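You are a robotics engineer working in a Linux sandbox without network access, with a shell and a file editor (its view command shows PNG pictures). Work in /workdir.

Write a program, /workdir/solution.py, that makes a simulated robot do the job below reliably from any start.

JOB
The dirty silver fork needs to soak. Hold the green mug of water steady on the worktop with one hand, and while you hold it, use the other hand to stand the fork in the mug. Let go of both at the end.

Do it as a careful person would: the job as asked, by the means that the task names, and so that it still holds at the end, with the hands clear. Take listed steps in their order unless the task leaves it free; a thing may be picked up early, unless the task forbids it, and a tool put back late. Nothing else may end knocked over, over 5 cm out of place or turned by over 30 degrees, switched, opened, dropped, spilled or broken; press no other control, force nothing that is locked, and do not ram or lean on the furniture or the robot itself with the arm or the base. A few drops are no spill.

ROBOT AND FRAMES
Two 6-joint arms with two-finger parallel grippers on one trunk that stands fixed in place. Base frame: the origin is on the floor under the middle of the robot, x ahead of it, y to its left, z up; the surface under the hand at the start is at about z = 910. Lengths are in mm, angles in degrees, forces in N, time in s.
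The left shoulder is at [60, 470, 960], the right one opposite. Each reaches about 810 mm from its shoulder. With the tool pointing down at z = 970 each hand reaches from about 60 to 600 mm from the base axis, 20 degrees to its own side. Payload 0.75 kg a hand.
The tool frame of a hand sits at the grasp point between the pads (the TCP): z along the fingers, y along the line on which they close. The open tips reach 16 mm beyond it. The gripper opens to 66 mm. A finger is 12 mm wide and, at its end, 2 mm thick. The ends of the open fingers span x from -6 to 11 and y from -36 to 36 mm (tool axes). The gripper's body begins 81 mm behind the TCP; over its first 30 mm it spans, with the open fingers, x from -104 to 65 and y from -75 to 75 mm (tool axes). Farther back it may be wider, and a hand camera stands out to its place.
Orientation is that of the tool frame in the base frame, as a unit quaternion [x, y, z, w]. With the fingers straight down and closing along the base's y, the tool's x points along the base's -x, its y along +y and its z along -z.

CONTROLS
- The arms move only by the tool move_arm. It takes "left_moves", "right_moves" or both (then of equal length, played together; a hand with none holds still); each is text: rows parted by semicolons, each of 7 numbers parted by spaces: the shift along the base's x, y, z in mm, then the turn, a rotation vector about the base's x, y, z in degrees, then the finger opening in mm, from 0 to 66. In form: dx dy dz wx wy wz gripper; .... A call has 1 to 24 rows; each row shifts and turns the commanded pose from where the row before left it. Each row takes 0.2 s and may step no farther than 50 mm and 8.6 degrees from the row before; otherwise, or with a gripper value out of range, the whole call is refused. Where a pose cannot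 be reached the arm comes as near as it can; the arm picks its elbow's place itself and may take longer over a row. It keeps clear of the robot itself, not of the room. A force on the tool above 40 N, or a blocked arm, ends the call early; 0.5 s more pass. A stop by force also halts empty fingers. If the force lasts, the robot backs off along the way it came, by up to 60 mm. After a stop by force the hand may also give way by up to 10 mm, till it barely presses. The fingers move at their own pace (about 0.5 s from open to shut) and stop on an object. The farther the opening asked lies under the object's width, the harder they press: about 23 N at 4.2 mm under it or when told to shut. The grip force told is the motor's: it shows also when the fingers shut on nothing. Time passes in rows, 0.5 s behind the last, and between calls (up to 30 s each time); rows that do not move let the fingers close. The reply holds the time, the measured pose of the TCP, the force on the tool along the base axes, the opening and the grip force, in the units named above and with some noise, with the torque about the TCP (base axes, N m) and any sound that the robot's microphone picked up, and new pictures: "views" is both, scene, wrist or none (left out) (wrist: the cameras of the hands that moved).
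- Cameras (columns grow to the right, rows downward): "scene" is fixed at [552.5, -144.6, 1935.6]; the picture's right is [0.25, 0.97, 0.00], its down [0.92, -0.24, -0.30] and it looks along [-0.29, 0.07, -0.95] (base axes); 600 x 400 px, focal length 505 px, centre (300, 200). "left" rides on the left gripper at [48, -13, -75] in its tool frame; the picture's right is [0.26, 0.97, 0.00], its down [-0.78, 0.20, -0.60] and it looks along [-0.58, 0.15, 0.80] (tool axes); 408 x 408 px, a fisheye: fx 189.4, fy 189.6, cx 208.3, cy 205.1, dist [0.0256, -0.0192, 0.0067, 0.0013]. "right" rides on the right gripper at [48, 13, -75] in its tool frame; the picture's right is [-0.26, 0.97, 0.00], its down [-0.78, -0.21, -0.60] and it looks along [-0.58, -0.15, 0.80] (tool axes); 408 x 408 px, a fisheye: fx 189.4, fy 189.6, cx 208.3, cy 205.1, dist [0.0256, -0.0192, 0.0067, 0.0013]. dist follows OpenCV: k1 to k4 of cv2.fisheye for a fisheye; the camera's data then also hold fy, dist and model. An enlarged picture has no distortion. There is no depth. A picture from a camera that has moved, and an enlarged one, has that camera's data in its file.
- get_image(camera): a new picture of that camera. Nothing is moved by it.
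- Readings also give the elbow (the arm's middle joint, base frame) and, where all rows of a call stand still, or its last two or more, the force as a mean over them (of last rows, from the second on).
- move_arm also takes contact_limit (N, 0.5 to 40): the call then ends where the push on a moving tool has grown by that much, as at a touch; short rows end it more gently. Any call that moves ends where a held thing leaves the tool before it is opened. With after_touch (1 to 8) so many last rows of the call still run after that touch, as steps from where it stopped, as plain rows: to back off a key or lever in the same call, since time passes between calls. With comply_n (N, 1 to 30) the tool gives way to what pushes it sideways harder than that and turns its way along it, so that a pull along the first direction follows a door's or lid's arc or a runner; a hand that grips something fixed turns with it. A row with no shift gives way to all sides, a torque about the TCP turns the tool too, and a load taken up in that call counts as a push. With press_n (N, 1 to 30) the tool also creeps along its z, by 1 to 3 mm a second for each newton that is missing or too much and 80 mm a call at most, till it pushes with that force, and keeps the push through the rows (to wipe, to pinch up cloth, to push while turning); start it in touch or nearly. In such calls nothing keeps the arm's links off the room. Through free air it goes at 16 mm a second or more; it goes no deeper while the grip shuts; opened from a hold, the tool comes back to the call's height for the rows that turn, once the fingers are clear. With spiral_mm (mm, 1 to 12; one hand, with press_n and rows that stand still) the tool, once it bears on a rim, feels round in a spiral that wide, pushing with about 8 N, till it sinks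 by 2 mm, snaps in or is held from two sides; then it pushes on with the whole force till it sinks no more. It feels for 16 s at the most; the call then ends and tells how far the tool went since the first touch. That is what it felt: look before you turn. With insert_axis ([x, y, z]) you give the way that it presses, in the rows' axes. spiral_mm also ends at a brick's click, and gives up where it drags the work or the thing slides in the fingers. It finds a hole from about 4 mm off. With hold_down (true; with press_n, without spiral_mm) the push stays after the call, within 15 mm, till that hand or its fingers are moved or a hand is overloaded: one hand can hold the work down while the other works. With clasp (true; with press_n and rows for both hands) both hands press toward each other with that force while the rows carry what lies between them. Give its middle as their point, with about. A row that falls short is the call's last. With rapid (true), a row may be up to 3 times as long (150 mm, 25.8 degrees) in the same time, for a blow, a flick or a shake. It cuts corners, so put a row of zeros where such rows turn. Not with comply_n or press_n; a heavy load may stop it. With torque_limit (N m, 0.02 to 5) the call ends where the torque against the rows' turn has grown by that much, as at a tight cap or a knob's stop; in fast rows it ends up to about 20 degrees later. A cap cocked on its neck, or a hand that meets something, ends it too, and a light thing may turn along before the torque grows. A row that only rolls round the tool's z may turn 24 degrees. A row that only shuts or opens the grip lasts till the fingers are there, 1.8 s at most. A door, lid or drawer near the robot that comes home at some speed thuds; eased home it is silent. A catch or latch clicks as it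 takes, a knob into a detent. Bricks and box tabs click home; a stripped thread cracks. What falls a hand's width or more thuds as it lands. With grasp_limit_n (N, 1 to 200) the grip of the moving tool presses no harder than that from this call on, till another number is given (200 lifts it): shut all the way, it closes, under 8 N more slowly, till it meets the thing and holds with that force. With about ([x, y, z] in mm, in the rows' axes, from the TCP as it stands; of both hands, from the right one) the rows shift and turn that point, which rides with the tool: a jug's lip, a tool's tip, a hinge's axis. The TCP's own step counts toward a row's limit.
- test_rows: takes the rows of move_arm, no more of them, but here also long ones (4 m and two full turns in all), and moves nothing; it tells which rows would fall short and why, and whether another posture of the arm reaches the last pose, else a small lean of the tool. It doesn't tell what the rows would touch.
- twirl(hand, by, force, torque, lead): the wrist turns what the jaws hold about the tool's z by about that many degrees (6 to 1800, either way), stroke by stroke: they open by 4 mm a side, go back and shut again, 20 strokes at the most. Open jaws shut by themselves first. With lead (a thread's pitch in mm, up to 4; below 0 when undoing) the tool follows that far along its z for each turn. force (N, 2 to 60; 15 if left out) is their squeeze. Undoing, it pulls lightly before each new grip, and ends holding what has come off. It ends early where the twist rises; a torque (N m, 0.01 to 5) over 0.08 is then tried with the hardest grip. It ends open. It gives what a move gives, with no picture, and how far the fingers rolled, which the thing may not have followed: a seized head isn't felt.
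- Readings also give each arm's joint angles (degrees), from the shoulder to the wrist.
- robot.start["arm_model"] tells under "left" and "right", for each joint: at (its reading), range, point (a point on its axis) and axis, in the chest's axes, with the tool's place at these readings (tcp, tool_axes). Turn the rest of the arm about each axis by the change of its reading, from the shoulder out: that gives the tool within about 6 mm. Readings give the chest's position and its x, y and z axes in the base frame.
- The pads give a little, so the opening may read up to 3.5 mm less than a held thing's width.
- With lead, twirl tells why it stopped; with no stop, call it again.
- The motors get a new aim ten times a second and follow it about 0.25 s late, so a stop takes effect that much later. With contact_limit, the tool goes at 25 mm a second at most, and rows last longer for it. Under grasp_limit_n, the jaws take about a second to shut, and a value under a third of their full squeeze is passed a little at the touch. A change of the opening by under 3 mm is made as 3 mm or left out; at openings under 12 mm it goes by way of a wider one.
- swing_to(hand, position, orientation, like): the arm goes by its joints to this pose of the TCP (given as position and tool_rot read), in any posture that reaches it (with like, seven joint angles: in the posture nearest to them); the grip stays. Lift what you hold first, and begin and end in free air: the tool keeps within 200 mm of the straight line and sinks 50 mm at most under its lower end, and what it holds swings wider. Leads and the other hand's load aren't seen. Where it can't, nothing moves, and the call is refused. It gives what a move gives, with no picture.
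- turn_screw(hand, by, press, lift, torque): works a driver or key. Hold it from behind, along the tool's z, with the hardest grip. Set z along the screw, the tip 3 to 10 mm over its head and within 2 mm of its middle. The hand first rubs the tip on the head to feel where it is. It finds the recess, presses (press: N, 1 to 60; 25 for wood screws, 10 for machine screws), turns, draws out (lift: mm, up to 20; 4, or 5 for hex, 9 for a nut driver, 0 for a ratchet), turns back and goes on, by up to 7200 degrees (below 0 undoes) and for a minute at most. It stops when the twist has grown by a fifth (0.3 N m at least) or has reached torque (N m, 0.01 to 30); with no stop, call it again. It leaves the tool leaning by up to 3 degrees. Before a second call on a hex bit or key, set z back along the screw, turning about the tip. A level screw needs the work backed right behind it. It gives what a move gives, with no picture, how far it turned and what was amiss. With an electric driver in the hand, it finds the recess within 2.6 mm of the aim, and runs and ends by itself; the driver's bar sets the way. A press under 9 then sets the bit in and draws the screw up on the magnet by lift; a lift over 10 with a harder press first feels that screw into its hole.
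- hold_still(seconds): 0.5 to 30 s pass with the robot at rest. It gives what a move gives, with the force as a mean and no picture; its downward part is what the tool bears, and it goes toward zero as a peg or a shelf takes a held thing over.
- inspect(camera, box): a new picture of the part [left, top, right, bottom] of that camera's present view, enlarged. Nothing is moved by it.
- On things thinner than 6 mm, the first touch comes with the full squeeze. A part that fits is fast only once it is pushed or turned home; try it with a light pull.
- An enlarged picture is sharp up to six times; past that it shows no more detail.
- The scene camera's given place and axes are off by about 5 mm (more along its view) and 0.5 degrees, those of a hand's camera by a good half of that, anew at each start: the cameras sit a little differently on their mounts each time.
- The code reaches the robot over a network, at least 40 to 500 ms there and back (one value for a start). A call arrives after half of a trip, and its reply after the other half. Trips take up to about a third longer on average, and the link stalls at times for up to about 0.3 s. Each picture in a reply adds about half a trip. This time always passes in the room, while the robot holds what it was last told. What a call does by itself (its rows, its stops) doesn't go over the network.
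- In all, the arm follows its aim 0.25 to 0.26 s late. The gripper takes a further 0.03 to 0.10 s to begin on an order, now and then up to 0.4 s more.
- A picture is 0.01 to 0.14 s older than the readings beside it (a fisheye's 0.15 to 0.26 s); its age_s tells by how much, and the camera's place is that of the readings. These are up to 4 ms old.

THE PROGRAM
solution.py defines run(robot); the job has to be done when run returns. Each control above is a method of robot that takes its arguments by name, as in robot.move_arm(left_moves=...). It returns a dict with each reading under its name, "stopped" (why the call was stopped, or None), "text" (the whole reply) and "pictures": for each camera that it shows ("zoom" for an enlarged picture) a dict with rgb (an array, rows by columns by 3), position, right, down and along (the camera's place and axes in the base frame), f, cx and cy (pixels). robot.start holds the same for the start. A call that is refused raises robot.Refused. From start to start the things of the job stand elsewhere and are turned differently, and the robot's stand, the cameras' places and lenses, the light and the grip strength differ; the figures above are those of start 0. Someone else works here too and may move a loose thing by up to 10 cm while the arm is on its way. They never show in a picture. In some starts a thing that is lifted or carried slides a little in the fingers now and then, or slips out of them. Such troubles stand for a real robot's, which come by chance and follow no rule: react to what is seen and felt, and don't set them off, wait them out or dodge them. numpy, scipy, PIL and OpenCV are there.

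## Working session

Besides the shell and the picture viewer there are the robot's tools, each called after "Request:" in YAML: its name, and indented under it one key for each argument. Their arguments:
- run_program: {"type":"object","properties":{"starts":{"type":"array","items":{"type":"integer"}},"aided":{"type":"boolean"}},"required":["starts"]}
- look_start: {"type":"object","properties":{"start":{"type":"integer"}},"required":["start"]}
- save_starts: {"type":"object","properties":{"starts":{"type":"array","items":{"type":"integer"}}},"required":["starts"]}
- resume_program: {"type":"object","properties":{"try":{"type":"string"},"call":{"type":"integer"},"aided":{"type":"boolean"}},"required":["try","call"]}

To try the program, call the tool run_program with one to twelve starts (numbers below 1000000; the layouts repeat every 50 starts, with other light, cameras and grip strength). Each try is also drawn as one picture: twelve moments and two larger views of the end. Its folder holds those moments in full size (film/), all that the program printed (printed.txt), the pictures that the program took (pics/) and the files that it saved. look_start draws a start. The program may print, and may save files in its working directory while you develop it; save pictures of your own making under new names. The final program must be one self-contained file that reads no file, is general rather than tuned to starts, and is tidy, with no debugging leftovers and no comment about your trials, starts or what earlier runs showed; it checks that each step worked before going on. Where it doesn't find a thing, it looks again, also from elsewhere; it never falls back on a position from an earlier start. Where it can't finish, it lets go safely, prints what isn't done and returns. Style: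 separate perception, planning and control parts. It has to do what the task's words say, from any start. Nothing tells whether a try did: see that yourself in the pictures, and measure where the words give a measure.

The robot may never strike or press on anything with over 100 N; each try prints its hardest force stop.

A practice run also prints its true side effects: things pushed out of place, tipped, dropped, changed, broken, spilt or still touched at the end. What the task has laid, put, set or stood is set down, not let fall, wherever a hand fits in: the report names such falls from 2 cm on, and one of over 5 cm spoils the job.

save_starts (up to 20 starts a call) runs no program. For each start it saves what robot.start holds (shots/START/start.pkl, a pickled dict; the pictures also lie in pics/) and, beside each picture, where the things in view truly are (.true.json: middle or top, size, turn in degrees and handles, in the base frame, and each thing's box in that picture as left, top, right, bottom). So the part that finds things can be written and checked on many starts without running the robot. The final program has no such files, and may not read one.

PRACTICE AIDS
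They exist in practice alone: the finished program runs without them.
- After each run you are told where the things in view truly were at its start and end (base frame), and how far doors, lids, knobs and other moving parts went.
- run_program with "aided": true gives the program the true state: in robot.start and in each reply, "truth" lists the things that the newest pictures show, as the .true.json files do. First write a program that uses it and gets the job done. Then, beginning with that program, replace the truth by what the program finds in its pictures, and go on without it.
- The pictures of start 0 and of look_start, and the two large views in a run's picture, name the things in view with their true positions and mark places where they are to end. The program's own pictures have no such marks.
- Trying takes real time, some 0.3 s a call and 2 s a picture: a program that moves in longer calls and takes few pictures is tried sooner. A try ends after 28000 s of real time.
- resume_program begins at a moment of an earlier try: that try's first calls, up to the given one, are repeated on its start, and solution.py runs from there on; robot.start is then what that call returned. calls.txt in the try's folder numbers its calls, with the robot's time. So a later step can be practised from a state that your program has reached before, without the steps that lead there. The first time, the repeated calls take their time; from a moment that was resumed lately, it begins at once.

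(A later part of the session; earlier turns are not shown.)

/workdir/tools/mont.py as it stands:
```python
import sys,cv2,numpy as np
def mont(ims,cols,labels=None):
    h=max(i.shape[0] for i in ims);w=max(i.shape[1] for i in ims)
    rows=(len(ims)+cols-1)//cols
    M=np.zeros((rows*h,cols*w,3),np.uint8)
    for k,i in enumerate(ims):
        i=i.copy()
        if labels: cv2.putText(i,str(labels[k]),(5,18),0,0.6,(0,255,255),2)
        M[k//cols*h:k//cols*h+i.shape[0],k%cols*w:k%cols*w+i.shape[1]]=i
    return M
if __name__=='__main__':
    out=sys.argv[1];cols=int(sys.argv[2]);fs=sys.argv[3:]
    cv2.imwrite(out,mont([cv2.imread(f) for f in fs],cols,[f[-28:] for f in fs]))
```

```bash
cd /workdir && cat src/30_kin.py src/31_plan.py
```

```text
# ======================================================================================
# Planning
# ======================================================================================

class Kinematics:
    """One arm as a chain: swivel, shoulder, elbow, forearm roll, wrist bend, tool roll."""

    TOOL_AT_ZERO = np.array([[0, 0, 1, 0], [0, 1, 0, 0], [-1, 0, 0, 0], [0, 0, 0, 1]], float)
    USED = [0, 1, 3, 4, 5, 6]

    def __init__(self, hand, start):
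        model = start["arm_model"][hand]
        points = np.array(model["point"]) + start["chest position"]
        shoulder, elbow, wrist = points[[1, 3, 5]]
        self.hand, self.shoulder = hand, shoulder
        self.upper, self.fore = np.linalg.norm(elbow - shoulder), np.linalg.norm(wrist - elbow)
        self.palm = np.linalg.norm(np.add(model["tcp"], start["chest position"]) - wrist)
        mirror = np.sign(model["axis"][0][2])
        self.signs = np.array([mirror, 1, 1, mirror, 1, mirror])
        self.low, self.high = np.array(model["range"])[self.USED].T
        at = self.angles(model["at"])
        upper = elbow - shoulder
        self.crook = np.degrees(np.arctan2(upper @ heading(at[0]), upper[2])) - at[1]

    def angles(self, reading):
        return np.array(reading)[self.USED] * self.signs

    def joints(self, q):
        """Where the elbow and the wrist are."""
        out = heading(q[..., 0])
        lean, dip = np.radians(q[..., 1:2] + self.crook), np.radians(q[..., 1:2] + q[..., 2:3] - 90)
        elbow = self.shoulder + self.upper * (np.sin(lean) * out + np.cos(lean) * Z)
        return elbow, elbow + self.fore * (np.cos(dip) * out - np.sin(dip) * Z)

    def forward(self, q):
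        q = np.asarray(q, float)
        return (shift(self.joints(q)[1]) @ about(Z, q[..., 0]) @ about(Y, q[..., 1] + q[..., 2] - 90)
                @ about(X, q[..., 3]) @ about(Y, q[..., 4]) @ about(X, q[..., 5])
                @ self.TOOL_AT_ZERO @ shift(self.palm * Z))

    def solve(self, pose, like=None):
        """Joint angles for tool poses, and how much reach is left (below 0: out of reach).

        Of the wrist's two postures it is the one with the less rolled forearm, or the one
        that is nearer to the angles in like."""
        offset = place(pose) - self.palm * pose[..., :3, 2] - self.shoulder
        distance = np.linalg.norm(offset, axis=-1)
        a, b = self.upper, self.fore
        span = np.clip(distance, abs(a - b) + 1, a + b)
        inner = np.degrees(np.arccos(np.clip((a * a + b * b - span ** 2) / (2 * a * b), -1, 1)))
        rise = np.degrees(np.arcsin(offset[..., 2] / distance)
                          + np.arccos(np.clip((a * a + span ** 2 - b * b) / (2 * a * span), -1, 1)))
        swivel, shoulder, elbow = bearing(offset), 90 - rise - self.crook, 180 + self.crook - inner
        m = about(Y, 90 - shoulder - elbow) @ about(Z, -swivel) @ pose @ self.TOOL_AT_ZERO.T
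        bend = np.degrees(np.arccos(np.clip(m[..., 0, 0], -1, 1)))
        roll = np.degrees(np.arctan2(m[..., 1, 0], -m[..., 2, 0]))
        spin = np.degrees(np.arctan2(m[..., 0, 1], m[..., 0, 2]))
        first = np.stack([swivel, shoulder, elbow, roll, bend, spin], -1)
        second = np.stack([swivel, shoulder, elbow, wrap(roll + 180), -bend, wrap(spin + 180)], -1)
        if like is None:
            swap = np.abs(roll) > 135
        else:
            swap = np.abs(second - like).sum(-1) < np.abs(first - like).sum(-1)
        return np.where(swap[..., None], second, first), a + b - distance

    def strain(self, q, spare_reach):
        """A cost that grows toward the limits of the arm and is infinite at them."""
        margin = np.minimum(q - self.low, self.high - q)[..., [0, 1, 3, 4, 5]].min(-1)
        cost = (ramp(margin, 20, 4) + 1.5 * ramp(spare_reach, 55, 8) + 0.8 * ramp(np.abs(q[..., 4]), 22, 0)
                + 0.3 * ramp(-np.abs(q[..., 3]), -80, -140))
        return np.where((margin < 4) | (spare_reach < 5) | (q[..., 2] > self.high[2] - 12), np.inf, cost)

    def balls(self, q, opening, held=None):
        """Balls that cover the gripper, the links, and the fork if it is held at this pose in the tool."""
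        tool = self.forward(q)
        elbow, wrist = self.joints(q)
        links = [wrist + t * (elbow - wrist) for t in (0.17, 0.35, 0.55, 0.78, 1.0)]
        links += [elbow + t * (self.shoulder - elbow) for t in (0.25, 0.5)]
        links = np.stack(links, -2)
        parts = [carry_balls(tool, hand_balls(self.hand, opening)),
                 np.concatenate([links, np.full(links.shape[:-1] + (1,), 38.0)], -1)]
        if held is not None:
            parts.append(carry_balls(tool @ held, fork_balls()))
        return np.concatenate(parts, -2)


def ramp(value, free, full):
    """0 on the far side of free, 1 at full, growing as a square."""
    return np.maximum((free - value) / (free - full), 0.0) ** 2


def clearance(first, second):
    """The least distance between two sets of balls; leading axes are broadcast."""
    middle = np.array([450.0, 0.0, 1000.0, 0.0])
    first, second = (first - middle).astype(np.float32), (second - middle).astype(np.float32)
    a, b = first[..., :3], second[..., :3]
    squares = (a * a).sum(-1)[..., :, None] + (b * b).sum(-1)[..., None, :] - 2 * a @ np.swapaxes(b, -1, -2)
    return (np.sqrt(np.maximum(squares, 0)) - first[..., :, None, 3] - second[..., None, :, 3]).min((-1, -2))


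def mug_clearance(balls, mug):
    """The least distance from the balls to the mug, taken as a solid body with its handle."""
    local = carry(inverse(mug), balls[..., :3])
    side, above = np.hypot(local[..., 0], local[..., 1]) - MUG_RADIUS, local[..., 2] - MUG_HEIGHT
    body = np.hypot(np.maximum(side, 0), np.maximum(above, 0)) + np.minimum(np.maximum(side, above), 0)
    handle = carry_balls(mug, np.column_stack([HANDLE_LINE[::2], np.full(7, HANDLE_WIDTH / 2)]))
    return np.minimum((body - balls[..., 3]).min(-1), clearance(balls, handle))


def height(balls):
    """How far the lowest of the balls is above the worktop."""
    return (balls[..., 2] - balls[..., 3]).min(-1) - WORKTOP


# ---- The ways to take the fork, to hold the mug and to stand the fork in it ----------

FORK_OPENING = 34.0                     # how far the fingers are open round the fork
HOLD_KINDS = ("astride its handle", "through its handle", "by its wall")
HOLD_OPENINGS = (44.0, 30.0, 30.0)      # how far the fingers are open round the mug, for each kind
HOLD_WIDTHS = (14.0, 10.0, 6.0)
BACK_OFF = 65.0                         # from how far back a hand looks at what it is to take
HOVER = 35.0                            # how high the tines wait above the rim
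MUG_SLIDE = 39.0                        # how far the mug is slid if it is out of reach
DEPTH = MUG_HEIGHT - MUG_FLOOR


def other(hand):
    return HANDS[1 - HANDS.index(hand)]


def fork_grip(along, pitch, cant, flip):
    """The tool's pose in the fork's frame, with the finger ends down at the worktop.

    along: where the fingers cross the handle; pitch: the angle from the tines' direction down
    to the fingers'; cant: the lean to the side; flip: 180 turns the camera to the other side."""
    tool = about(X, cant) @ about(Y, pitch) @ Kinematics.TOOL_AT_ZERO @ about(Z, flip)
    slope = np.abs(tool[..., 2, 0])
    tips = np.stack(np.broadcast_arrays(
        along + 3 * tool[..., 0, 2], 0.0, TIP_HALF_WIDTH * slope + 5 * np.abs(tool[..., 2, 1])), -1)
    return shift(tips) @ tool @ shift(-TIP_REACH * Z)


def mug_grips():
    """Ways to hold the mug: tool poses in its frame, their costs, and the index of their kind."""
    slope, swing, flip = grid((25, 35, 45, 55, 65, 78, 90), (-36, -24, -12, 0, 12, 24, 36), (0, 180))
    arc = np.minimum(slope, 58)
    bar = np.array([52.0, 0, 60.5]) + 21.3 * about(Y, -arc)[..., :3, 0]
    astride = (shift(bar) @ about(Z, 180.0) @ about(Y, arc) @ about(Z, swing) @ about(Y, slope - arc), flip,
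               0.5 * (swing / 30) ** 2 + 0.3 * ((slope - 45) / 40) ** 2)
    slope, swing, flip = grid((26, 34, 42, 50), (-92, -78, -64, -50, 50, 64, 78, 92), (0, 180))
    through = (shift([72.5, 0, 57.0]) @ about(Z, 180 + swing) @ about(Y, slope), flip,
               0.9 + 0.3 * (swing / 90) ** 2 + 0.3 * ((slope - 30) / 20) ** 2)
    where, side, slope, flip = grid(np.arange(45, 316, 15), (-90, 90), (36, 44, 54, 66, 80), (0, 180))
    wall = (MUG_BORE + 1) * heading(where) + (MUG_HEIGHT - 5) * Z
    pinch = (shift(wall) @ about(Z, where + side) @ about(Y, slope), flip, 1.8 + 0.4 * ((slope - 60) / 20) ** 2)
    kinds = (astride, through, pinch)
    return (np.concatenate([pose @ Kinematics.TOOL_AT_ZERO @ about(Z, flip) @ shift(-4 * Z) for pose, flip, _ in kinds]),
            np.concatenate([cost + 0.15 * (flip > 0) for _, flip, cost in kinds]),
            np.concatenate([np.full(len(cost), k) for k, (_, _, cost) in enumerate(kinds)]))


def fork_in_mug(facing, toward, lean):
    """The fork's pose with its tips on the mug's floor, relative to the middle of the mug's foot.

    It faces one way, and its handle leans toward another way by the angle lean."""
    upright = about(Z, facing) @ about(Y, 90.0 + FORK_RISE) @ shift(-FORK_TIP)
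    aside = 0.5 * DEPTH * np.tan(np.radians(lean))
    tips = MUG_FLOOR * Z - np.asarray(aside)[..., None] * heading(toward) + 5 * heading(facing)
    return shift(tips) @ about(heading(toward + 90), lean) @ upright


def fork_on_way(final, rise):
    """The fork's pose when its tips are this far above their final place, and nearer the middle."""
    share = min(rise / DEPTH, 1.0)
    return shift((spot(final, FORK_TIP) - 5 * final[..., :3, 2]) * [-share, -share, 0] + rise * Z) @ final


def leaning_balls(mug):
    """Balls that cover a fork in the mug, whichever way it leans."""
    ways = heading(np.arange(0, 360, 30.0))
    return carry_balls(mug, np.concatenate([np.column_stack([out * ways + up * Z, np.full(12, 20.0)])
                                            for out, up in ((55, 120), (85, 150))]))


def lookout(hand, x, y, z):
    """A tool pose high over the worktop from which the hand's camera looks ahead and inward."""
    side = 1 if hand == "left" else -1
    return shift([x, side * y, WORKTOP + z]) @ about(Z, -side * 12.0) @ about(Y, 60.0) @ Kinematics.TOOL_AT_ZERO


def backed_off(tool, distance=BACK_OFF):
    return tool @ shift(-distance * Z)


def cheapest(cost, count):
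    order = np.argsort(cost)[:count]
    return order[np.isfinite(cost[order])]


@dataclass
class Holds:
    """Ways to hold the mug, one in each row."""
    grips: np.ndarray
    costs: np.ndarray
    kinds: np.ndarray
    balls: np.ndarray     # of the arm that holds
    leaving: np.ndarray   # of that arm as it lets go and backs off


@dataclass
class Finish:
    """How the job is ended, once the fork is in a hand."""
    cost: float
    hold: np.ndarray      # the holding tool in the mug's frame
    kind: int
    final: np.ndarray     # the fork, as fork_in_mug gives it
    info: tuple = ()


@dataclass
class Pick:
    """Which hand takes the fork and how; with lay_at, only to lay it there for a better grip."""
    cost: float
    hand: str
    grip: np.ndarray
    lay_at: np.ndarray = None
    info: tuple = ()


@dataclass
class Slide:
    """How the mug is slid into reach."""
    cost: float
    hand: str
    hold: np.ndarray
    kind: int
    offset: np.ndarray


class Planner:
    def __init__(self, start):
        self.arms = {hand: Kinematics(hand, start) for hand in HANDS}
        self.worktop = None

    def risk(self, balls):
        return 2.5 * ramp(self.worktop.headroom(balls), 30, 0)

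    def line(self, hand, poses):
        """Joint angles and the cost for tool poses that are passed in turn (first axis)."""
        arm = self.arms[hand]
        q, spare = arm.solve(poses, like=arm.solve(poses[0])[0])
        jump = np.abs(np.diff(q, axis=0)).max((0, -1))
        return q, np.where(jump > 100, np.inf, arm.strain(q, spare).max(0) + 0.8 * ramp(-jump, -25, -100))

    def picks(self, hand, tools, mug):
        """The cost of taking the fork, or laying it down, with each of these tool poses."""
        q, cost = self.line(hand, np.stack([tools, backed_off(tools), shift(25 * Z) @ tools]))
        usable = cost < 4
        cost[~usable] = np.inf
        if usable.any():
            balls = self.arms[hand].balls(q[:2, usable], 50.0)
            near, low = mug_clearance(balls, mug).min(0), height(balls[0, :, FINGER_BALLS:])
            cost[usable] += np.where((near < 12) | (low < 8), np.inf,
                                     ramp(near, 45, 12) + 0.7 * ramp(low, 40, 8) + self.risk(balls[0]))
        return cost

    def holds(self, hand, mug, count=36):
        """The best ways for this hand to hold the mug."""
        arm = self.arms[hand]
        grips, cost, kinds = mug_grips()
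        q, strain = self.line(hand, np.stack([mug @ grips, backed_off(mug @ grips)]))
        balls = np.concatenate([arm.balls(q[0, kinds == k], width) for k, width in enumerate(HOLD_WIDTHS)])
        near, low = mug_clearance(balls[:, FINGER_BALLS:], mug), height(balls[:, FINGER_BALLS:])
        cost += strain + np.where((near < 12) | (low < 20), np.inf, 0.5 * ramp(low, 60, 20) + self.risk(balls))
        best = np.concatenate([cheapest(np.where(kinds == k, cost, np.inf), count) for k in range(len(HOLD_KINDS))])
        leaving = np.concatenate(list(arm.balls(q[:, best], 30.0)), -2)
        return Holds(grips[best], cost[best], kinds[best], balls[best], leaving)

    def finish(self, hand, held, mug, holds, count=50):
        """The best way to stand the fork, which this hand holds at the pose held, in the held mug."""
        arm, foot = self.arms[hand], shift(place(mug))
        facing, side, lean = np.concatenate([
            grid(np.arange(0, 360, 15), (0, 40, -40, 90, -90, 140, -140, 180), (8, 16, 23)),
            grid(np.arange(0, 360, 5), (0,), (27, 31))], 1)
        final = fork_in_mug(facing, facing + side, lean)
        tools = [foot @ fork_on_way(final, rise) @ inverse(held) for rise in (0, DEPTH / 2, DEPTH + HOVER)]
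        q, cost = self.line(hand, np.stack([backed_off(tools[0], 45)] + tools))
        cost += 0.5 * ((lean - 19) / 11) ** 2 + 0.4 * np.abs(np.sin(np.radians(side)))
        usable = np.flatnonzero(np.isfinite(cost))
        if not len(usable) or not len(holds.costs):
            return None
        balls = arm.balls(q[1, usable], FORK_OPENING)
        near, low = mug_clearance(balls, mug), height(balls)
        cost[usable] += np.where((near < 4) | (low < 18), np.inf,
                                 3 * ramp(near, 28, 8) + 0.5 * ramp(low, 80, 25) + self.risk(balls))
        spread = [cheapest(np.where(facing // 30 == sector, cost, np.inf), 4) for sector in range(12)]
        best = np.unique(np.concatenate(spread + [cheapest(cost, count // 2)]))
        if not len(best):
            return None
        swept = arm.balls(q[1:, best], FORK_OPENING, held)
        swept[:, :, -len(fork_balls()):, 3] -= 8
        swept = np.concatenate(list(swept), -2)
        at_rest = foot @ fork_in_mug(facing[best], (facing + side)[best], np.full(len(best), 33.0))
        room = np.stack([clearance(one, holds.balls) for one in swept])
        after = clearance(carry_balls(at_rest, fork_balls()[:5])[:, None], holds.leaving[None])
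        total = cost[best, None] + holds.costs + 3 * ramp(room, 35, 8) + ramp(after, 35, 8)
        total[(room < 4) | (after < 4)] = np.inf
        i, j = np.unravel_index(np.argmin(total), total.shape)
        if not np.isfinite(total[i, j]):
            return None
        k = best[i]
        return Finish(total[i, j], holds.grips[j], int(holds.kinds[j]), final[k], ('HTW'[holds.kinds[j]], int(facing[k]), int(side[k]), int(lean[k]), round(float(room[i, j])), round(float(holds.costs[j]), 1), round(float(cost[k]), 1)))

    def useful_grips(self, mug):
        """The grips on the fork with which the job can be ended: (cost, hand, along, pitch, flip)."""
        found = []
        for hand in HANDS:
            holds = self.holds(other(hand), mug)
            for along, pitches, extra in ((-46, (48, 60, 75, 90, 105), 0.0), (-64, (44, 52, 62, 80, 100), 0.8)):
                for pitch, flip in itertools.product(pitches, (180, 0)):
                    finish = self.finish(hand, inverse(fork_grip(along, pitch, 0.0, flip)), mug, holds)
                    if finish:
                        found.append((finish.cost + extra + (flip == 0) * (0.3 + ramp(pitch, 75, 48)), hand, along, pitch, flip, finish.info))
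                if found and min(found)[0] < 1.5:
                    break
        return sorted(found)

    def pick(self, fork, mug, may_lay=True):
        """The best way to take the fork from where it lies, or None."""
        grips = self.useful_grips(mug)
        options = []
        cants = np.array([0.0, -5, 5, -10, 10, -15, 15])
        for cost, hand, along, pitch, flip, info in grips:
            tools = fork_grip(along, pitch, cants, flip)
            costs = cost + self.picks(hand, fork @ tools, mug) + (cants / 10) ** 2 * (0.8 if along > -50 else 2.0)
            options.append(Pick(costs.min(), hand, tools[costs.argmin()], None, (along, pitch, flip, int(cants[costs.argmin()])) + info))
        if grips and may_lay and min(o.cost for o in options) > grips[0][0] + 1.5:
            options += self.detours(fork, mug, grips[:6])
        return min((o for o in options if np.isfinite(o.cost)), key=lambda o: o.cost, default=None)

    def detours(self, fork, mug, grips):
        """Ways to lay the fork where one of these grips can take it."""
        x, y, yaw = grid(np.arange(290, 560, 30), np.arange(-330, 331, 30), np.arange(0, 360, 20))
        spots = standing(x, y, yaw)
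        balls = carry_balls(spots, fork_balls())
        free = (self.worktop.room(balls) > 25) & (mug_clearance(balls, mug) > 50)
        spots = spots[free]
        if not len(spots):
            return []
        then = np.min([cost + self.picks(hand, spots @ fork_grip(along, pitch, 0.0, flip), mug)
                       for cost, hand, along, pitch, flip, _ in grips], 0)
        then += 1.5 + np.linalg.norm(place(spots) - place(fork), axis=-1) / 600
        best = cheapest(then, 400)
        spots, then = spots[best], then[best]
        along, pitch, cant, flip = grid((-25, 0), (48, 60, 75, 90, 105, 120, 132), (-27, -18, -9, 0, 9, 18, 27), (0, 180))
        tools = fork_grip(along, pitch, cant, flip)
        options = []
        for hand in HANDS:
            first = self.picks(hand, fork @ tools, mug) + (cant / np.where(along < -10, 12, 22)) ** 2 + 0.1 * (along > -10)
            for k in cheapest(first, 24 if len(spots) else 0):
                total = first[k] + then + self.picks(hand, spots @ tools[k], mug)
                q = self.arms[hand].solve(np.concatenate([[fork], spots]) @ tools[k])[0]
                total += np.abs(q[1:] - q[0]).max(-1) / 300
                options.append(Pick(total.min(), hand, tools[k], spots[total.argmin()], ('lay', along[k], pitch[k], cant[k], flip[k], round(first[k], 1), round(then[total.argmin()], 1))))
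        return options

    def slide(self, fork, mug):
        """The best short slide of the mug, for when it stands where the hands can't work together."""
        options = []
        for way in np.arange(0, 360, 30.0):
            moved = shift(MUG_SLIDE * heading(way)) @ mug
            body = carry_balls(moved, np.array([[0, 0, 70, MUG_RADIUS], [60, 0, 60, 15]]))
            if self.worktop.headroom(body) < 8 or mug_clearance(carry_balls(fork, fork_balls()), moved) < 25:
                continue
            pick = self.pick(fork, moved)
            for hand in HANDS if pick else ():
                holds = self.holds(hand, mug)
                costs = holds.costs + self.line(hand, np.stack([moved @ holds.grips, backed_off(moved @ holds.grips)]))[1]
                options += [Slide(pick.cost + 0.3 * costs[k], hand, holds.grips[k], holds.kinds[k], place(moved) - place(mug))
                            for k in cheapest(costs, 1)]
        return min(options, key=lambda o: o.cost, default=None)

    def viewpoints(self, hand, mug, others, then):
        """Tool poses from which this hand's camera sees the mug and the tines over it, the best first.

        They look from other sides than the tool does at the pose then, which comes next."""
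        arm = self.arms[hand]
        way, slope, distance = grid(np.arange(0, 360, 12), (12, 24, 36, 48), (100, 135, 170))
        tools = (shift(spot(mug, (MUG_HEIGHT + 55) * Z)) @ about(Z, way) @ about(Y, slope)
                 @ Kinematics.TOOL_AT_ZERO @ shift(-distance[:, None] * Z))
        q, spare = arm.solve(tools)
        balls = arm.balls(q, OPEN)
        room = np.minimum(clearance(balls, others), mug_clearance(balls, mug))
        alike = np.cos(np.radians(way - bearing(place(mug) - place(then)))) ** 2
        cost = (arm.strain(q, spare) + self.risk(balls) + np.where(room < 20, np.inf, 2 * ramp(room, 55, 20))
                + ramp(height(balls), 60, 20) + np.abs(q - arm.solve(then)[0]).max(-1) / 90
                + alike ** 2 + (slope / 50) ** 2 + ((distance - 125) / 80) ** 2)
        return tools[sorted(np.concatenate([cheapest(np.where(way // 36 == k, cost, np.inf), 1) for k in range(10)]),
                            key=cost.__getitem__)]

    def route(self, hand, start, goal, opening, mug, others, held=None):
        """Joint angles from start to goal that keep the arm, and the fork in it, clear of things."""
        arm = self.arms[hand]

        def room(q):
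            balls = arm.balls(q, opening, held)
            if self.worktop is None:
                return np.stack([height(balls), height(balls) - 130, clearance(balls, others), height(balls)], -1)
            return np.stack([height(balls), mug_clearance(balls, mug), clearance(balls, others),
                             self.worktop.headroom(balls)], -1)

        def trouble(path):
            wanted = np.minimum(room(path[[0, -1]]), 45.0) - 3
            sweep = np.cumsum(np.linalg.norm(np.diff(path, axis=0, prepend=path[:1]) * [2, 2, 2, 1, 1, 1], axis=-1))
            ease = np.minimum(wanted[0] + 0.6 * sweep[:, None], wanted[1] + 0.6 * (sweep[-1] - sweep[:, None]))
            lack = np.maximum(np.minimum(ease, 45.0) - room(path), 0).max(0)
            tool = arm.forward(path)
            cost = lack @ [1, 1, 1, 0.3] + sweep[-1] / 40 + max(place(tool)[:, 2].max() - WORKTOP - 330, 0) / 10
            if held is not None:
                cost += np.maximum(self.worktop.front + 60 - place(tool @ held)[:, 0], 0).max() / 8
            return cost

        def through(*corners):
            legs = [np.linspace(a, b, 2 + int(np.abs(b - a).max() / 4))[1:] for a, b in zip(corners, corners[1:])]
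            return np.concatenate([[corners[0]]] + legs)

        def raised(q, by):
            return np.clip(q + by * np.array([0, -1, -0.2, 0, 0, 0]), arm.low + 4, arm.high - 4)

        paths = [through(start, goal)]
        paths += [through(start, raised((start + goal) / 2, by), goal) for by in (6, 14, 24)]
        paths += [through(start, raised(start, a), raised(goal, b), goal)
                  for a, b in itertools.product((0, 7, 15, 26), repeat=2) if a or b]
        for share, by in itertools.product((0, 1), (0, 10, 22)):
            corner = np.concatenate([(start, goal)[share][:3], (goal, start)[share][3:]])
            paths.append(through(start, raised((start, goal)[0], by), raised(corner, by), raised(goal, by), goal))
        return min(paths, key=trouble)
```

```bash
cd /workdir && cat tools/devrun.py tools/fits.py; cut -c1-190 runs/013_start2/log.txt
```

```text
# ---- dev run ----
import time,traceback,functools
LOG=[];CUR={}
def say(*a): LOG.append(' '.join(map(str,a)))
def _tf():
    R=CUR['R']
    if not R.truth: return ''
    f=true_fork(R.truth);m=[t for t in R.truth if t['name']=='dirty mug' and t['foot_top_z'][0]<915]
    tm=true_mug(R.truth)
    return ('| F %d %d %d y%d t%d z%d'%(*f['centre'],f['yaw'],f['tilt'],f['foot_top_z'][0]) if f else '| F-')+(' M-' if tm is None else ' M %d %d y%d'%(*place(tm)[:2],yaw_of(tm)))
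def _p(p): return 'None' if p is None else '(%d %d %d y%d)'%(*place(p),yaw_of(p))
def _wrapfit(name):
    f=globals()[name]
    @functools.wraps(f)
    def g(*a,**k):
        r=f(*a,**k);R=CUR['R']
        d=gap(a[1],r[0]) if name not in('fit_held_fork',) else gap(np.eye(4),inverse(a[2])@r[0])
        if name=='fit_standing_fork': d=d[:0]
        if name=='fit_raised_fork': d[:3]=spot(r[0],FORK_TIP)-spot(a[1],FORK_TIP);CUR['tips']=spot(r[0],FORK_TIP)
        vs=a[0] if isinstance(a[0],list) else [a[0]]
        R.note(fit=name,args=a[1:],kw=k,result=r,views=[(v.index,v.eye,v.axes) for v in vs])
        say('   ',name[4:],[v.index for v in vs],d.round(0).astype(int).tolist(),*[np.round(np.asarray(x,float),2).tolist() for x in r[1:]],('tips '+str(CUR['tips'].round(0)) if name=='fit_raised_fork' else ''),_tf() if name in('fit_raised_fork','fit_standing_fork') else '')
        return r
    globals()[name]=g
for _n in ('fit_mug','fit_fork','fit_held_fork','fit_raised_fork','fit_standing_fork'): _wrapfit(_n)
_vi=View.__init__
def _vinit(s,p): _vi(s,p);s.index=len(CUR['R'].log)-1
View.__init__=_vinit
def _wrap(cls,name,show):
    f=getattr(cls,name)
    def g(s,*a,**k):
        R=CUR['R'];old=R.tag
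        if cls is Job: R.tag=name
        t=time.time()
        try: r=f(s,*a,**k)
        except Trouble as e:
            if not getattr(e,'said',0): e.said=1;say('!!',name,e,_tf())
            raise
        finally: R.tag=old
        m=show(s,a,r)
        if m is not None: say(name,m)
        return r
    setattr(cls,name,g)
def _note(s,**k): CUR['R'].note(**k)
_wrap(Job,'survey',lambda s,a,r:(_note(s,survey=(s.mug,r),heights=s.planner.worktop.heights.astype(np.uint8)),f'fork{_p(r)} mug{_p(s.mug)} front {s.planner.worktop.front} {_tf()}')[1])
_wrap(Job,'find_mug_again',lambda s,a,r:f'{_p(s.mug)} {_tf()}')
_wrap(Job,'take_fork',lambda s,a,r:f'w {a[0].width} {_tf()}')
_wrap(Job,'lay_fork',lambda s,a,r:f'{_tf()}')
_wrap(Job,'approach_mug',lambda s,a,r:f'err {r[1].round(0)}')
_wrap(Job,'hold_mug',lambda s,a,r:f'w {a[0].width} {_tf()}')
_wrap(Job,'lower_fork',lambda s,a,r:'')
_wrap(Job,'check_end',lambda s,a,r:_tf())
_wrap(Planner,'pick',lambda s,a,r:r and f'{r.cost:.1f} {r.hand} {[x if isinstance(x,str) else float(x) for x in r.info]}')
_fin=Planner.finish
def _finish(s,*a,**k):
    r=_fin(s,*a,**k)
    if traceback.extract_stack()[-2].name!='useful_grips': say('finish',r and (round(r.cost,1),r.info))
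    return r
Planner.finish=_finish
_send=Arm.send
def _snd(s,steps,**k):
    r=_send(s,steps,**k)
    if r: say('!! stop',s.hand,len(CUR['R'].log)-1,r[:90],'q',s.q.round(0))
    return r
Arm.send=_snd
_td=Arm.touch_down
def _tdn(s,floor):
    z=place(s.pose)[2];p=s.pose;r=_td(s,floor);say('    touch',r,'moved',gap(p,s.pose).round(0),'above limit',round(place(s.pose)[2]-floor),'w',s.width);return r
Arm.touch_down=_tdn
_run=run
def run(robot):
    R=CUR['R']=Rec(robot);t=time.time();_ji=Job.__init__
    def ji(s,r): _ji(s,r);R.arms=s.arms
    Job.__init__=ji
    try: _run(R)
    except Exception: say(traceback.format_exc());print('EXC',traceback.format_exc()[-300:])
    finally:
        Job.__init__=_ji;say('calls',len(R.log),'real',round(time.time()-t),'clock',[d['clock'] for d in R.log if 'clock' in d][-1]);R.save();open('log.txt','w').write('\n'.join(LOG)+'\n')
_wrap(Job,'slide_mug',lambda s,a,r:f'{a[1].hand} {a[1].kind} {a[1].offset} {_tf()}')
# usage: fits.py RUN:idx,idx ...   draws the fits made on the pictures with those log indices
exec(open('/workdir/tools/lib.py').read())
ims=[];lab=[]
for arg in sys.argv[1:]:
    run,idx=arg.split(':');L=load('/workdir/runs/'+run)
    for i in map(int,idx.split(',')):
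        p=list(L[i]['pictures'].values())[0];im=bgr(p)
        for d in L:
            for (k,eye,axes) in d.get('views',[]):
                if k!=i: continue
                v=View(p);v.eye,v.axes=eye,axes;pose=d['result'][0]
                if d['fit']=='fit_held_fork': pose=d['args'][0]@pose
                if d['fit']=='fit_mug': pts=np.concatenate([MugSigns(v,place(pose)).marks(pose)[0],HANDLE_LINE]);col=(255,0,255)
                else: pts=ForkSigns(v,place(pose)).marks(pose)[0][:-26:1];col=(0,255,255)
                for u in v.pixels(carry(pose,pts)):
                    if np.all(np.abs(u)<5000): cv2.circle(im,(int(u[0]*4),int(u[1]*4)),3,col,-1,cv2.LINE_AA,2)
        ims.append(im[:400,:400] if im.shape[1]<500 else (im[:,100:500] if 'zoom' in L[i]['pictures'] else cv2.resize(im,(400,267))));lab.append(f'{run[9:]}:{i}')
cv2.imwrite('/workdir/view/v.png',mont(ims,min(4,len(ims)),lab))
    mug [6] [5, 45, 0, 0, 0, -90] 0.62 1.05  
    fork [8] [0, 0, 0, 0, 0, 1] 0.59 0.43  
survey fork(471 48 910 y172) mug(596 224 910 y-90) front 300.0 | F 455 37 921 y173 t0 z910 M 582 212 y-89
pick 8.4 left ['lay', -25.0, 120.0, 0.0, 180.0, 0.0, 8.2]
pick 7.1 left ['lay', -25.0, 120.0, 0.0, 180.0, 0.0, 6.9]
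pick 5.3 left ['lay', -25.0, 120.0, 0.0, 180.0, 0.0, 5.0]
pick 7.9 left ['lay', -25.0, 120.0, 0.0, 180.0, 0.0, 7.7]
pick 9.4 left ['lay', -25.0, 120.0, 0.0, 180.0, 0.0, 9.2]
    mug [12] [-14, -10, 1, -1, 1, -3] 0.39 1.32  
    mug [17] [4, 3, -2, 1, -2, 9] 0.32 1.38  
    mug [21] [7, -2, 0, 0, 0, 1] 0.51 0.6  
hold_mug w 10.6 | F 455 37 921 y173 t0 z910 M 585 211 y-88
slide_mug left 1 [-19.5 -33.8   0. ] | F 455 37 921 y173 t0 z910 M 563 185 y-83
    mug [31] [3, 45, 0, 0, 0, -83] 0.61 0.96  
    fork [33] [0, 0, 0, 0, 0, 1] 0.6 0.43  
survey fork(471 48 910 y172) mug(578 197 910 y-82) front 300.0 | F 455 37 921 y173 t0 z910 M 563 185 y-83
pick 7.4 left ['lay', -25.0, 120.0, 0.0, 180.0, 0.0, 7.2]
    fork [37] [-8, -12, -4, 1, 0, 0] 0.51 0.36  
    fork [40] [-1, 2, 0, 0, -2, -1] 0.49 0.04  
    touch True moved [ 1. -2. -7. -0. -1. -0.] above limit 27 w 33.3
    held_fork [48] [4, 1, -1, -1, -5, 0] 0.62 0.12  
take_fork w 7.7 | F 454 33 955 y172 t1 z943 M 563 185 y-83
    touch True moved [  2.  -2. -20.  -3.  -2.   0.] above limit 27 w 7.7
lay_fork | F 379 0 921 y120 t0 z910 M 563 185 y-83
    mug [66] [3, 45, 0, 0, 0, -83] 0.61 0.97  
    fork [68] [-3, 8, 0, 0, 0, 0] 0.73 0.52  
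survey fork(394 12 910 y119) mug(578 196 910 y-82) front 300.0 | F 379 0 921 y120 t0 z910 M 563 185 y-83
pick 5.7 right [-64.0, 62.0, 180.0, 0.0, 'W', 240.0, 0.0, 31.0, 17.0, 1.9, 1.4]
    fork [72] [6, 53, 2, -1, 0, -1] 0.63 0.31  
    fork [75] [-4, 5, -2, -1, 0, 0] 0.69 0.48  
    touch True moved [  1.   1. -14.   1.   0.  -0.] above limit 17 w 34.7
    held_fork [83] [2, -1, 5, 0, -3, 0] 0.63 0.4  
take_fork w 9.5 | F 399 69 966 y121 t2 z953 M 563 185 y-83
    mug [86] [3, 45, 0, 0, 0, -83] 0.61 0.98  
find_mug_again (578 196 910 y-82) | F 399 69 966 y121 t2 z953 M 563 185 y-83
finish (np.float64(4.8), ('W', 240, 0, 31, 17, 1.9, 1.5))
    held_fork [94] [-1, -1, -2, 0, 5, 0] 0.67 0.38  
!! stop right 98 stopped in row 17 (right hand): the arm was blocked; the commanded pose is now the measure q [ 47.  53.  21.  56.  17. -53.]
    mug [100] [-5, 49, 0, 0, 0, -83] 0.43 0.99  
find_mug_again (578 196 910 y-82) | F 563 155 1144 y59 t127 z1059 M 563 185 y-83
finish (np.float64(4.9), ('W', 240, 0, 31, 17, 1.9, 1.7))
    held_fork [104] [2, 0, 1, 0, 0, 0] 0.79 0.6  
    mug [109] [-14, -10, 2, -1, 1, 3] 0.46 1.39  
    mug [112] [-16, -14, 2, 0, 1, 1] 0.39 0.46  
    mug [114] [0, 0, 0, 0, 0, 0] 0.48 0.97  
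    raised_fork [109, 112] [31, 5, 14, -2, -2, 1] [0.55, 0.29] [0.06, 0.26] tips [ 626.  213. 1124.] | F 567 150 1197 y55 t136 z1121 M 563 185 y-83
approach_mug err [31.  5. 14.]
    mug [118] [1, 1, -1, 0, 0, 0] 0.41 0.81  
    mug [122] [1, -2, 0, 0, 0, -1] 0.35 1.01  
hold_mug w 5.2 | F 569 147 1200 y52 t136 z1124 M 564 183 y-84
    touch True moved [-0.  0. -0.  0.  0.  0.] above limit 197 w 9.5
lower_fork 
    mug [144] [0, 0, 0, 0, 0, 0] 0.56 1.02  
    standing_fork [144] [] 0.47 0.0  | F 633 149 921 y79 t0 z910 M 565 183 y-84
check_end | F 633 149 921 y79 t0 z910 M 565 183 y-84
calls 147 real 244 clock 228.7
```

```bash
cd /workdir && ls runs/013_start2 runs/013_start2/film; cat tools/lib.py tools/dev.py | head -90; python3 tools/fits.py 013_start2:104,109,112,144; cut -c1-190 runs/013_start17/log.txt
```

```text
runs/013_start2:
calls.txt
film
film.png
log.pkl
log.txt
pics
printed.txt
solution.py

runs/013_start2/film:
00_0s.png
01_17s.png
02_37s.png
03_52s.png
04_69s.png
05_89s.png
06_99s.png
07_119s.png
08_145s.png
09_167s.png
10_201s.png
11_229s.png
import glob,pickle,json,sys,time
sys.path.insert(0,'/workdir/tools')
for f in sorted(glob.glob('/workdir/src/*.py')): exec(compile(open(f).read(),f,'exec'))
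np.set_printoptions(precision=1,suppress=True,linewidth=170)
def shot(s):
    st=pickle.load(open(f'/workdir/shots/{s}/start.pkl','rb'))
    T=json.load(open(f'/workdir/shots/{s}/pics/000_scene.true.json'))['things']
    return st,*true_poses(T)
def true_poses(T):
    m=[t for t in T if t['name']=='dirty mug' and t['foot_top_z'][0]<914]
    f=[t for t in T if t['name']=='dirty fork']
    mug=fork=None
    if m: m=m[0];c=np.array(m['centre'])-18.8*heading(m['yaw']);mug=standing(c[0],c[1],m['yaw'])
    if f: f=f[0];fork=standing(*f['centre'][:2],f['yaw'])
    return mug,fork
from mont import mont
def load(run):
    if isinstance(run,int): run=glob.glob(f'/workdir/runs/{run:03d}_*')[0]
    L=pickle.load(open(run+'/log.pkl','rb'))
    for d in L:
        for p in d['pictures'].values(): p['rgb']=cv2.imdecode(p.pop('png'),1)
    return L
def pics(L,tag): return [(d,p) for d in L if d['tag']==tag for c,p in d['pictures'].items() if c=='zoom']
def bgr(p): return p['rgb'][:,:,::-1].copy()
def draw(view_pic,pts,col=(0,255,255),im=None,r=1):
    im=bgr(view_pic) if im is None else im
    for u in View(view_pic).pixels(pts):
        if np.all(np.abs(u)<5000): cv2.circle(im,(int(round(u[0]*4)),int(round(u[1]*4))),r*4,col,-1,cv2.LINE_AA,2)
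    return im
def sq(im): return cv2.resize(im,(400,400)) if im.shape[1]<500 else cv2.resize(im,(400,267))
def tfork(T):
    f=[t for t in T if t['name']=='dirty fork'];return f[0] if f else None
# ---------------- dev only ----------------
import pickle
class Rec:
    def __init__(s,robot):
        s.r=robot;s.start=robot.start;s.Refused=robot.Refused;s.log=[];s.tag='';s.truth=robot.start.get('truth');s.arms=None;s.seen={}
        s.keep('start',{},robot.start)
    def keep(s,name,kw,r):
        d={k:v for k,v in r.items() if k not in('pictures','text')}
        d['pictures']={c:{**{k:v for k,v in p.items() if k!='rgb'},'png':cv2.imencode('.png',p['rgb'])[1]} for c,p in r.get('pictures',{}).items()}
        d['call']=name;d['kw']=kw;d['tag']=s.tag
        if s.arms: d['poses']={h:a.pose.copy() for h,a in s.arms.items()};d['widths']={h:a.width for h,a in s.arms.items()}
        if r.get('truth'): s.truth=r['truth']
        s.log.append(d)
    def __getattr__(s,name):
        def f(**kw):
            r=getattr(s.r,name)(**kw);s.keep(name,kw,r);return r
        return f
    def note(s,**kw): s.log.append(dict(call='note',tag=s.tag,pictures={},**kw))
    def save(s): pickle.dump(s.log,open('log.pkl','wb'))
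def true_mug(T):
    m=[t for t in T if t['name']=='dirty mug' and t['foot_top_z'][0]<914.5]
    if m: m=m[0];c=np.array(m['centre'])-18.8*heading(m['yaw']);return standing(c[0],c[1],m['yaw'])
def true_fork(T):
    f=[t for t in T if t['name']=='dirty fork']
    return f[0] if f else None
np.set_printoptions(precision=1,suppress=True,linewidth=170)
    mug [6] [25, 34, 0, 0, 0, -111] 0.6 0.95  
    fork [8] [0, 0, 0, 0, 0, 0] 0.65 0.49  
survey fork(490 -15 910 y67) mug(621 126 910 y-111) front 344.0 | F 481 -14 921 y68 t0 z910 M 611 126 y-109
pick 3.3 right ['lay', -25.0, 60.0, 0.0, 0.0, 0.0, 2.6]
    fork [12] [-7, -2, -2, 1, 0, 0] 0.58 0.23  
    fork [15] [3, 3, -1, 0, 0, 1] 0.55 0.13  
    touch True moved [ 1.  0. -2.  0.  0. -0.] above limit 29 w 34.1
    held_fork [22] [-2, -2, -5, 0, 2, 0] 0.58 0.06  
take_fork w 7.4 | F 484 -15 958 y69 t1 z947 M 611 126 y-109
    touch True moved [  0.   0. -18.   1.  -1.   0.] above limit 25 w 7.4
lay_fork | F 464 8 921 y1 t0 z910 M 611 126 y-109
    mug [37] [25, 34, 0, 0, 0, -111] 0.6 0.93  
    fork [39] [3, -1, 0, 0, 0, 1] 0.59 0.48  
survey fork(471 6 910 y1) mug(621 126 910 y-111) front 344.0 | F 464 8 921 y1 t0 z910 M 611 126 y-109
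pick 1.1 left [-46.0, 60.0, 180.0, 0.0, 'H', 165.0, 0.0, 23.0, 56.0, 1.0, 0.1]
    fork [44] [-9, 10, -6, -1, 3, 2] 0.63 0.29  
    fork [48] [6, -1, 1, 0, 1, 0] 0.66 0.46  
    touch True moved [  1.  -3. -11.  -1.  -1.  -0.] above limit 19 w 34.7
    held_fork [56] [1, -1, 2, 2, -2, 0] 0.66 0.48  
take_fork w 8.4 | F 464 6 959 y0 t1 z948 M 611 126 y-109
    mug [59] [25, 34, 0, 0, 0, -111] 0.6 0.94  
find_mug_again (621 126 910 y-111) | F 464 6 960 y0 t1 z948 M 611 126 y-109
finish (np.float64(1.0), ('H', 135, 0, 16, 55, 1.0, 0.1))
    held_fork [63] [1, -1, -2, 0, 2, 0] 0.62 0.65  
    mug [67] [-7, 0, 4, 0, 1, 0] 0.49 0.71  
    mug [70] [-6, -2, 3, 2, 2, 0] 0.47 0.65  
    mug [72] [0, 0, 0, 0, 0, 0] 0.64 0.97  
    raised_fork [67, 70] [20, 26, 15, 0, 1, 6] [0.55, 0.68] [0.09, 0.29] tips [ 641.  159. 1055.] | F 592 145 1141 y-34 t111 z1046 M 611 126 y-109
approach_mug err [20. 26. 15.]
    mug [76] [0, 0, 0, 0, 0, 0] 0.48 0.65  
    mug [80] [0, 0, 0, 0, 0, -1] 0.63 0.6  
hold_mug w 14.3 | F 591 146 1145 y-34 t111 z1049 M 611 127 y-112
    touch False moved [ 0.  0. -3.  0. -0.  0.] above limit -14 w 7.4
lower_fork 
    mug [96] [5, -1, 0, 0, 0, -5] 0.63 0.84  
    standing_fork [96] [] 0.07 -0.0  | F 642 40 963 y-32 t38 z895 M 616 125 y-116
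    mug [99] [8, -24, 11, -2, 0, -1] 0.26 1.09  
    standing_fork [99] [] 0.35 -0.0  | F 642 40 963 y-32 t38 z895 M 616 125 y-116
    mug [102] [-5, 10, 6, 0, 1, -4] 0.47 0.56  
    standing_fork [102] [] 0.26 -0.0  | F 642 40 963 y-32 t38 z895 M 616 125 y-116
!! check_end the fork isn't seen to stand in the mug | F 642 40 963 y-32 t38 z895 M 616 125 y-116
    mug [108] [30, 26, 0, 0, 0, -117] 0.59 0.8  
    fork [110] [-5, 27, 0, 0, 0, -5] 0.52 0.05  
    fork [112] [-3, 8, 0, 0, 0, 6] 0.33 0.01  
    fork [114] [-6, -30, 0, 0, 0, 6] 0.42 0.02  
    fork [116] [-35, -2, 0, 0, 0, 2] 0.41 0.0  
    fork [118] [9, 17, 0, 0, 0, -4] 0.45 0.02  
    fork [120] [5, 14, 0, 0, 0, 3] 0.53 0.03  
    fork [122] [0, 5, 0, 0, 0, 0] 0.22 0.04  
    fork [124] [8, 3, 0, 0, 0, -10] 0.38 0.09  
    fork [126] [-1, -16, 0, 0, 0, 1] 0.36 -0.0  
    fork [133] [1, -9, 0, 0, 0, -5] 0.26 -0.0  
    fork [135] [-6, -21, 0, 0, 0, -9] 0.63 0.05  
    fork [137] [2, -3, 0, 0, 0, 0] 0.26 0.46  
    fork [139] [8, 5, 0, 0, 0, -20] 0.4 0.01  
    fork [141] [-3, -4, 0, 0, 0, 4] 0.56 0.0  
    fork [143] [-3, -2, 0, 0, 0, 10] 0.29 0.0  
    fork [145] [-9, -20, 0, 0, 0, 6] 0.33 0.0  
    fork [147] [0, -4, 0, 0, 0, -1] 0.27 0.0  
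    fork [149] [4, 14, 0, 0, 0, -4] 0.21 0.0  
    fork [156] [-2, 0, 0, 0, 0, -5] 0.48 0.03  
    fork [158] [-3, -10, 0, 0, 0, -6] 0.59 -0.0  
    fork [160] [-3, 5, 0, 0, 0, 8] 0.33 0.03  
    fork [162] [-1, 9, 0, 0, 0, -8] 0.53 0.0  
    fork [164] [10, 3, 0, 0, 0, 3] 0.43 -0.0  
    fork [166] [12, -23, 0, 0, 0, 2] 0.38 -0.0  
    fork [168] [4, 0, 0, 0, 0, 1] 0.48 0.23  
survey fork(736 111 910 y-110) mug(626 126 910 y-117) front 344.0 | F 642 40 963 y-32 t38 z895 M 616 125 y-116
    mug [176] [30, 26, 0, 0, 0, -116] 0.6 0.8  
    fork [178] [-4, 29, 0, 0, 0, -5] 0.52 0.05  
    fork [180] [-25, -14, 0, 0, 0, -3] 0.51 0.04  
    fork [182] [-6, -27, 0, 0, 0, 5] 0.4 0.03  
    fork [184] [-29, 13, 0, 0, 0, 1] 0.44 -0.0  
    fork [186] [5, 3, 0, 0, 0, 3] 0.2 0.0  
    fork [188] [5, 16, 0, 0, 0, 3] 0.51 0.02  
    fork [190] [1, 1, 0, 0, 0, 6] 0.55 0.3  
survey fork(713 84 910 y-110) mug(625 126 910 y-116) front 344.0 | F 642 40 963 y-32 t38 z895 M 616 125 y-116
    mug [196] [30, 26, 0, 0, 0, -116] 0.59 0.8  
    fork [198] [-2, 30, 0, 0, 0, -4] 0.53 0.05  
    fork [200] [-5, -4, 0, 0, 0, -9] 0.58 0.05  
    fork [202] [-3, 4, 0, 0, 0, 8] 0.35 0.02  
    fork [204] [-5, -2, 0, 0, 0, 5] 0.32 -0.0  
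    fork [206] [-35, 9, 0, 0, 0, 1] 0.43 0.0  
    fork [208] [9, 10, 0, 0, 0, 1] 0.26 0.01  
    fork [210] [4, 2, 0, 0, 0, 2] 0.55 0.3  
survey fork(712 83 910 y-109) mug(626 126 910 y-116) front 344.0 | F 642 40 963 y-32 t38 z895 M 616 125 y-116
    mug [216] [30, 26, 0, 0, 0, -117] 0.6 0.82  
    fork [218] [-5, 27, 0, 0, 0, -5] 0.53 0.05  
    fork [220] [-3, 9, 0, 0, 0, 6] 0.33 0.01  
    fork [222] [-6, -26, 0, 0, 0, 5] 0.41 0.04  
    fork [224] [-5, -10, 0, 0, 0, 5] 0.3 0.0  
    fork [226] [-33, 6, 0, 0, 0, 3] 0.42 -0.0  
    fork [228] [5, 19, 0, 0, 0, 5] 0.26 0.0  
    fork [230] [2, 4, 0, 0, 0, 2] 0.55 0.02  
    fork [232] [4, -1, 0, 0, 0, 2] 0.54 0.3  
survey fork(712 82 910 y-110) mug(626 126 910 y-117) front 344.0 | F 642 40 963 y-32 t38 z895 M 616 125 y-116
calls 235 real 278 clock 200.7
```

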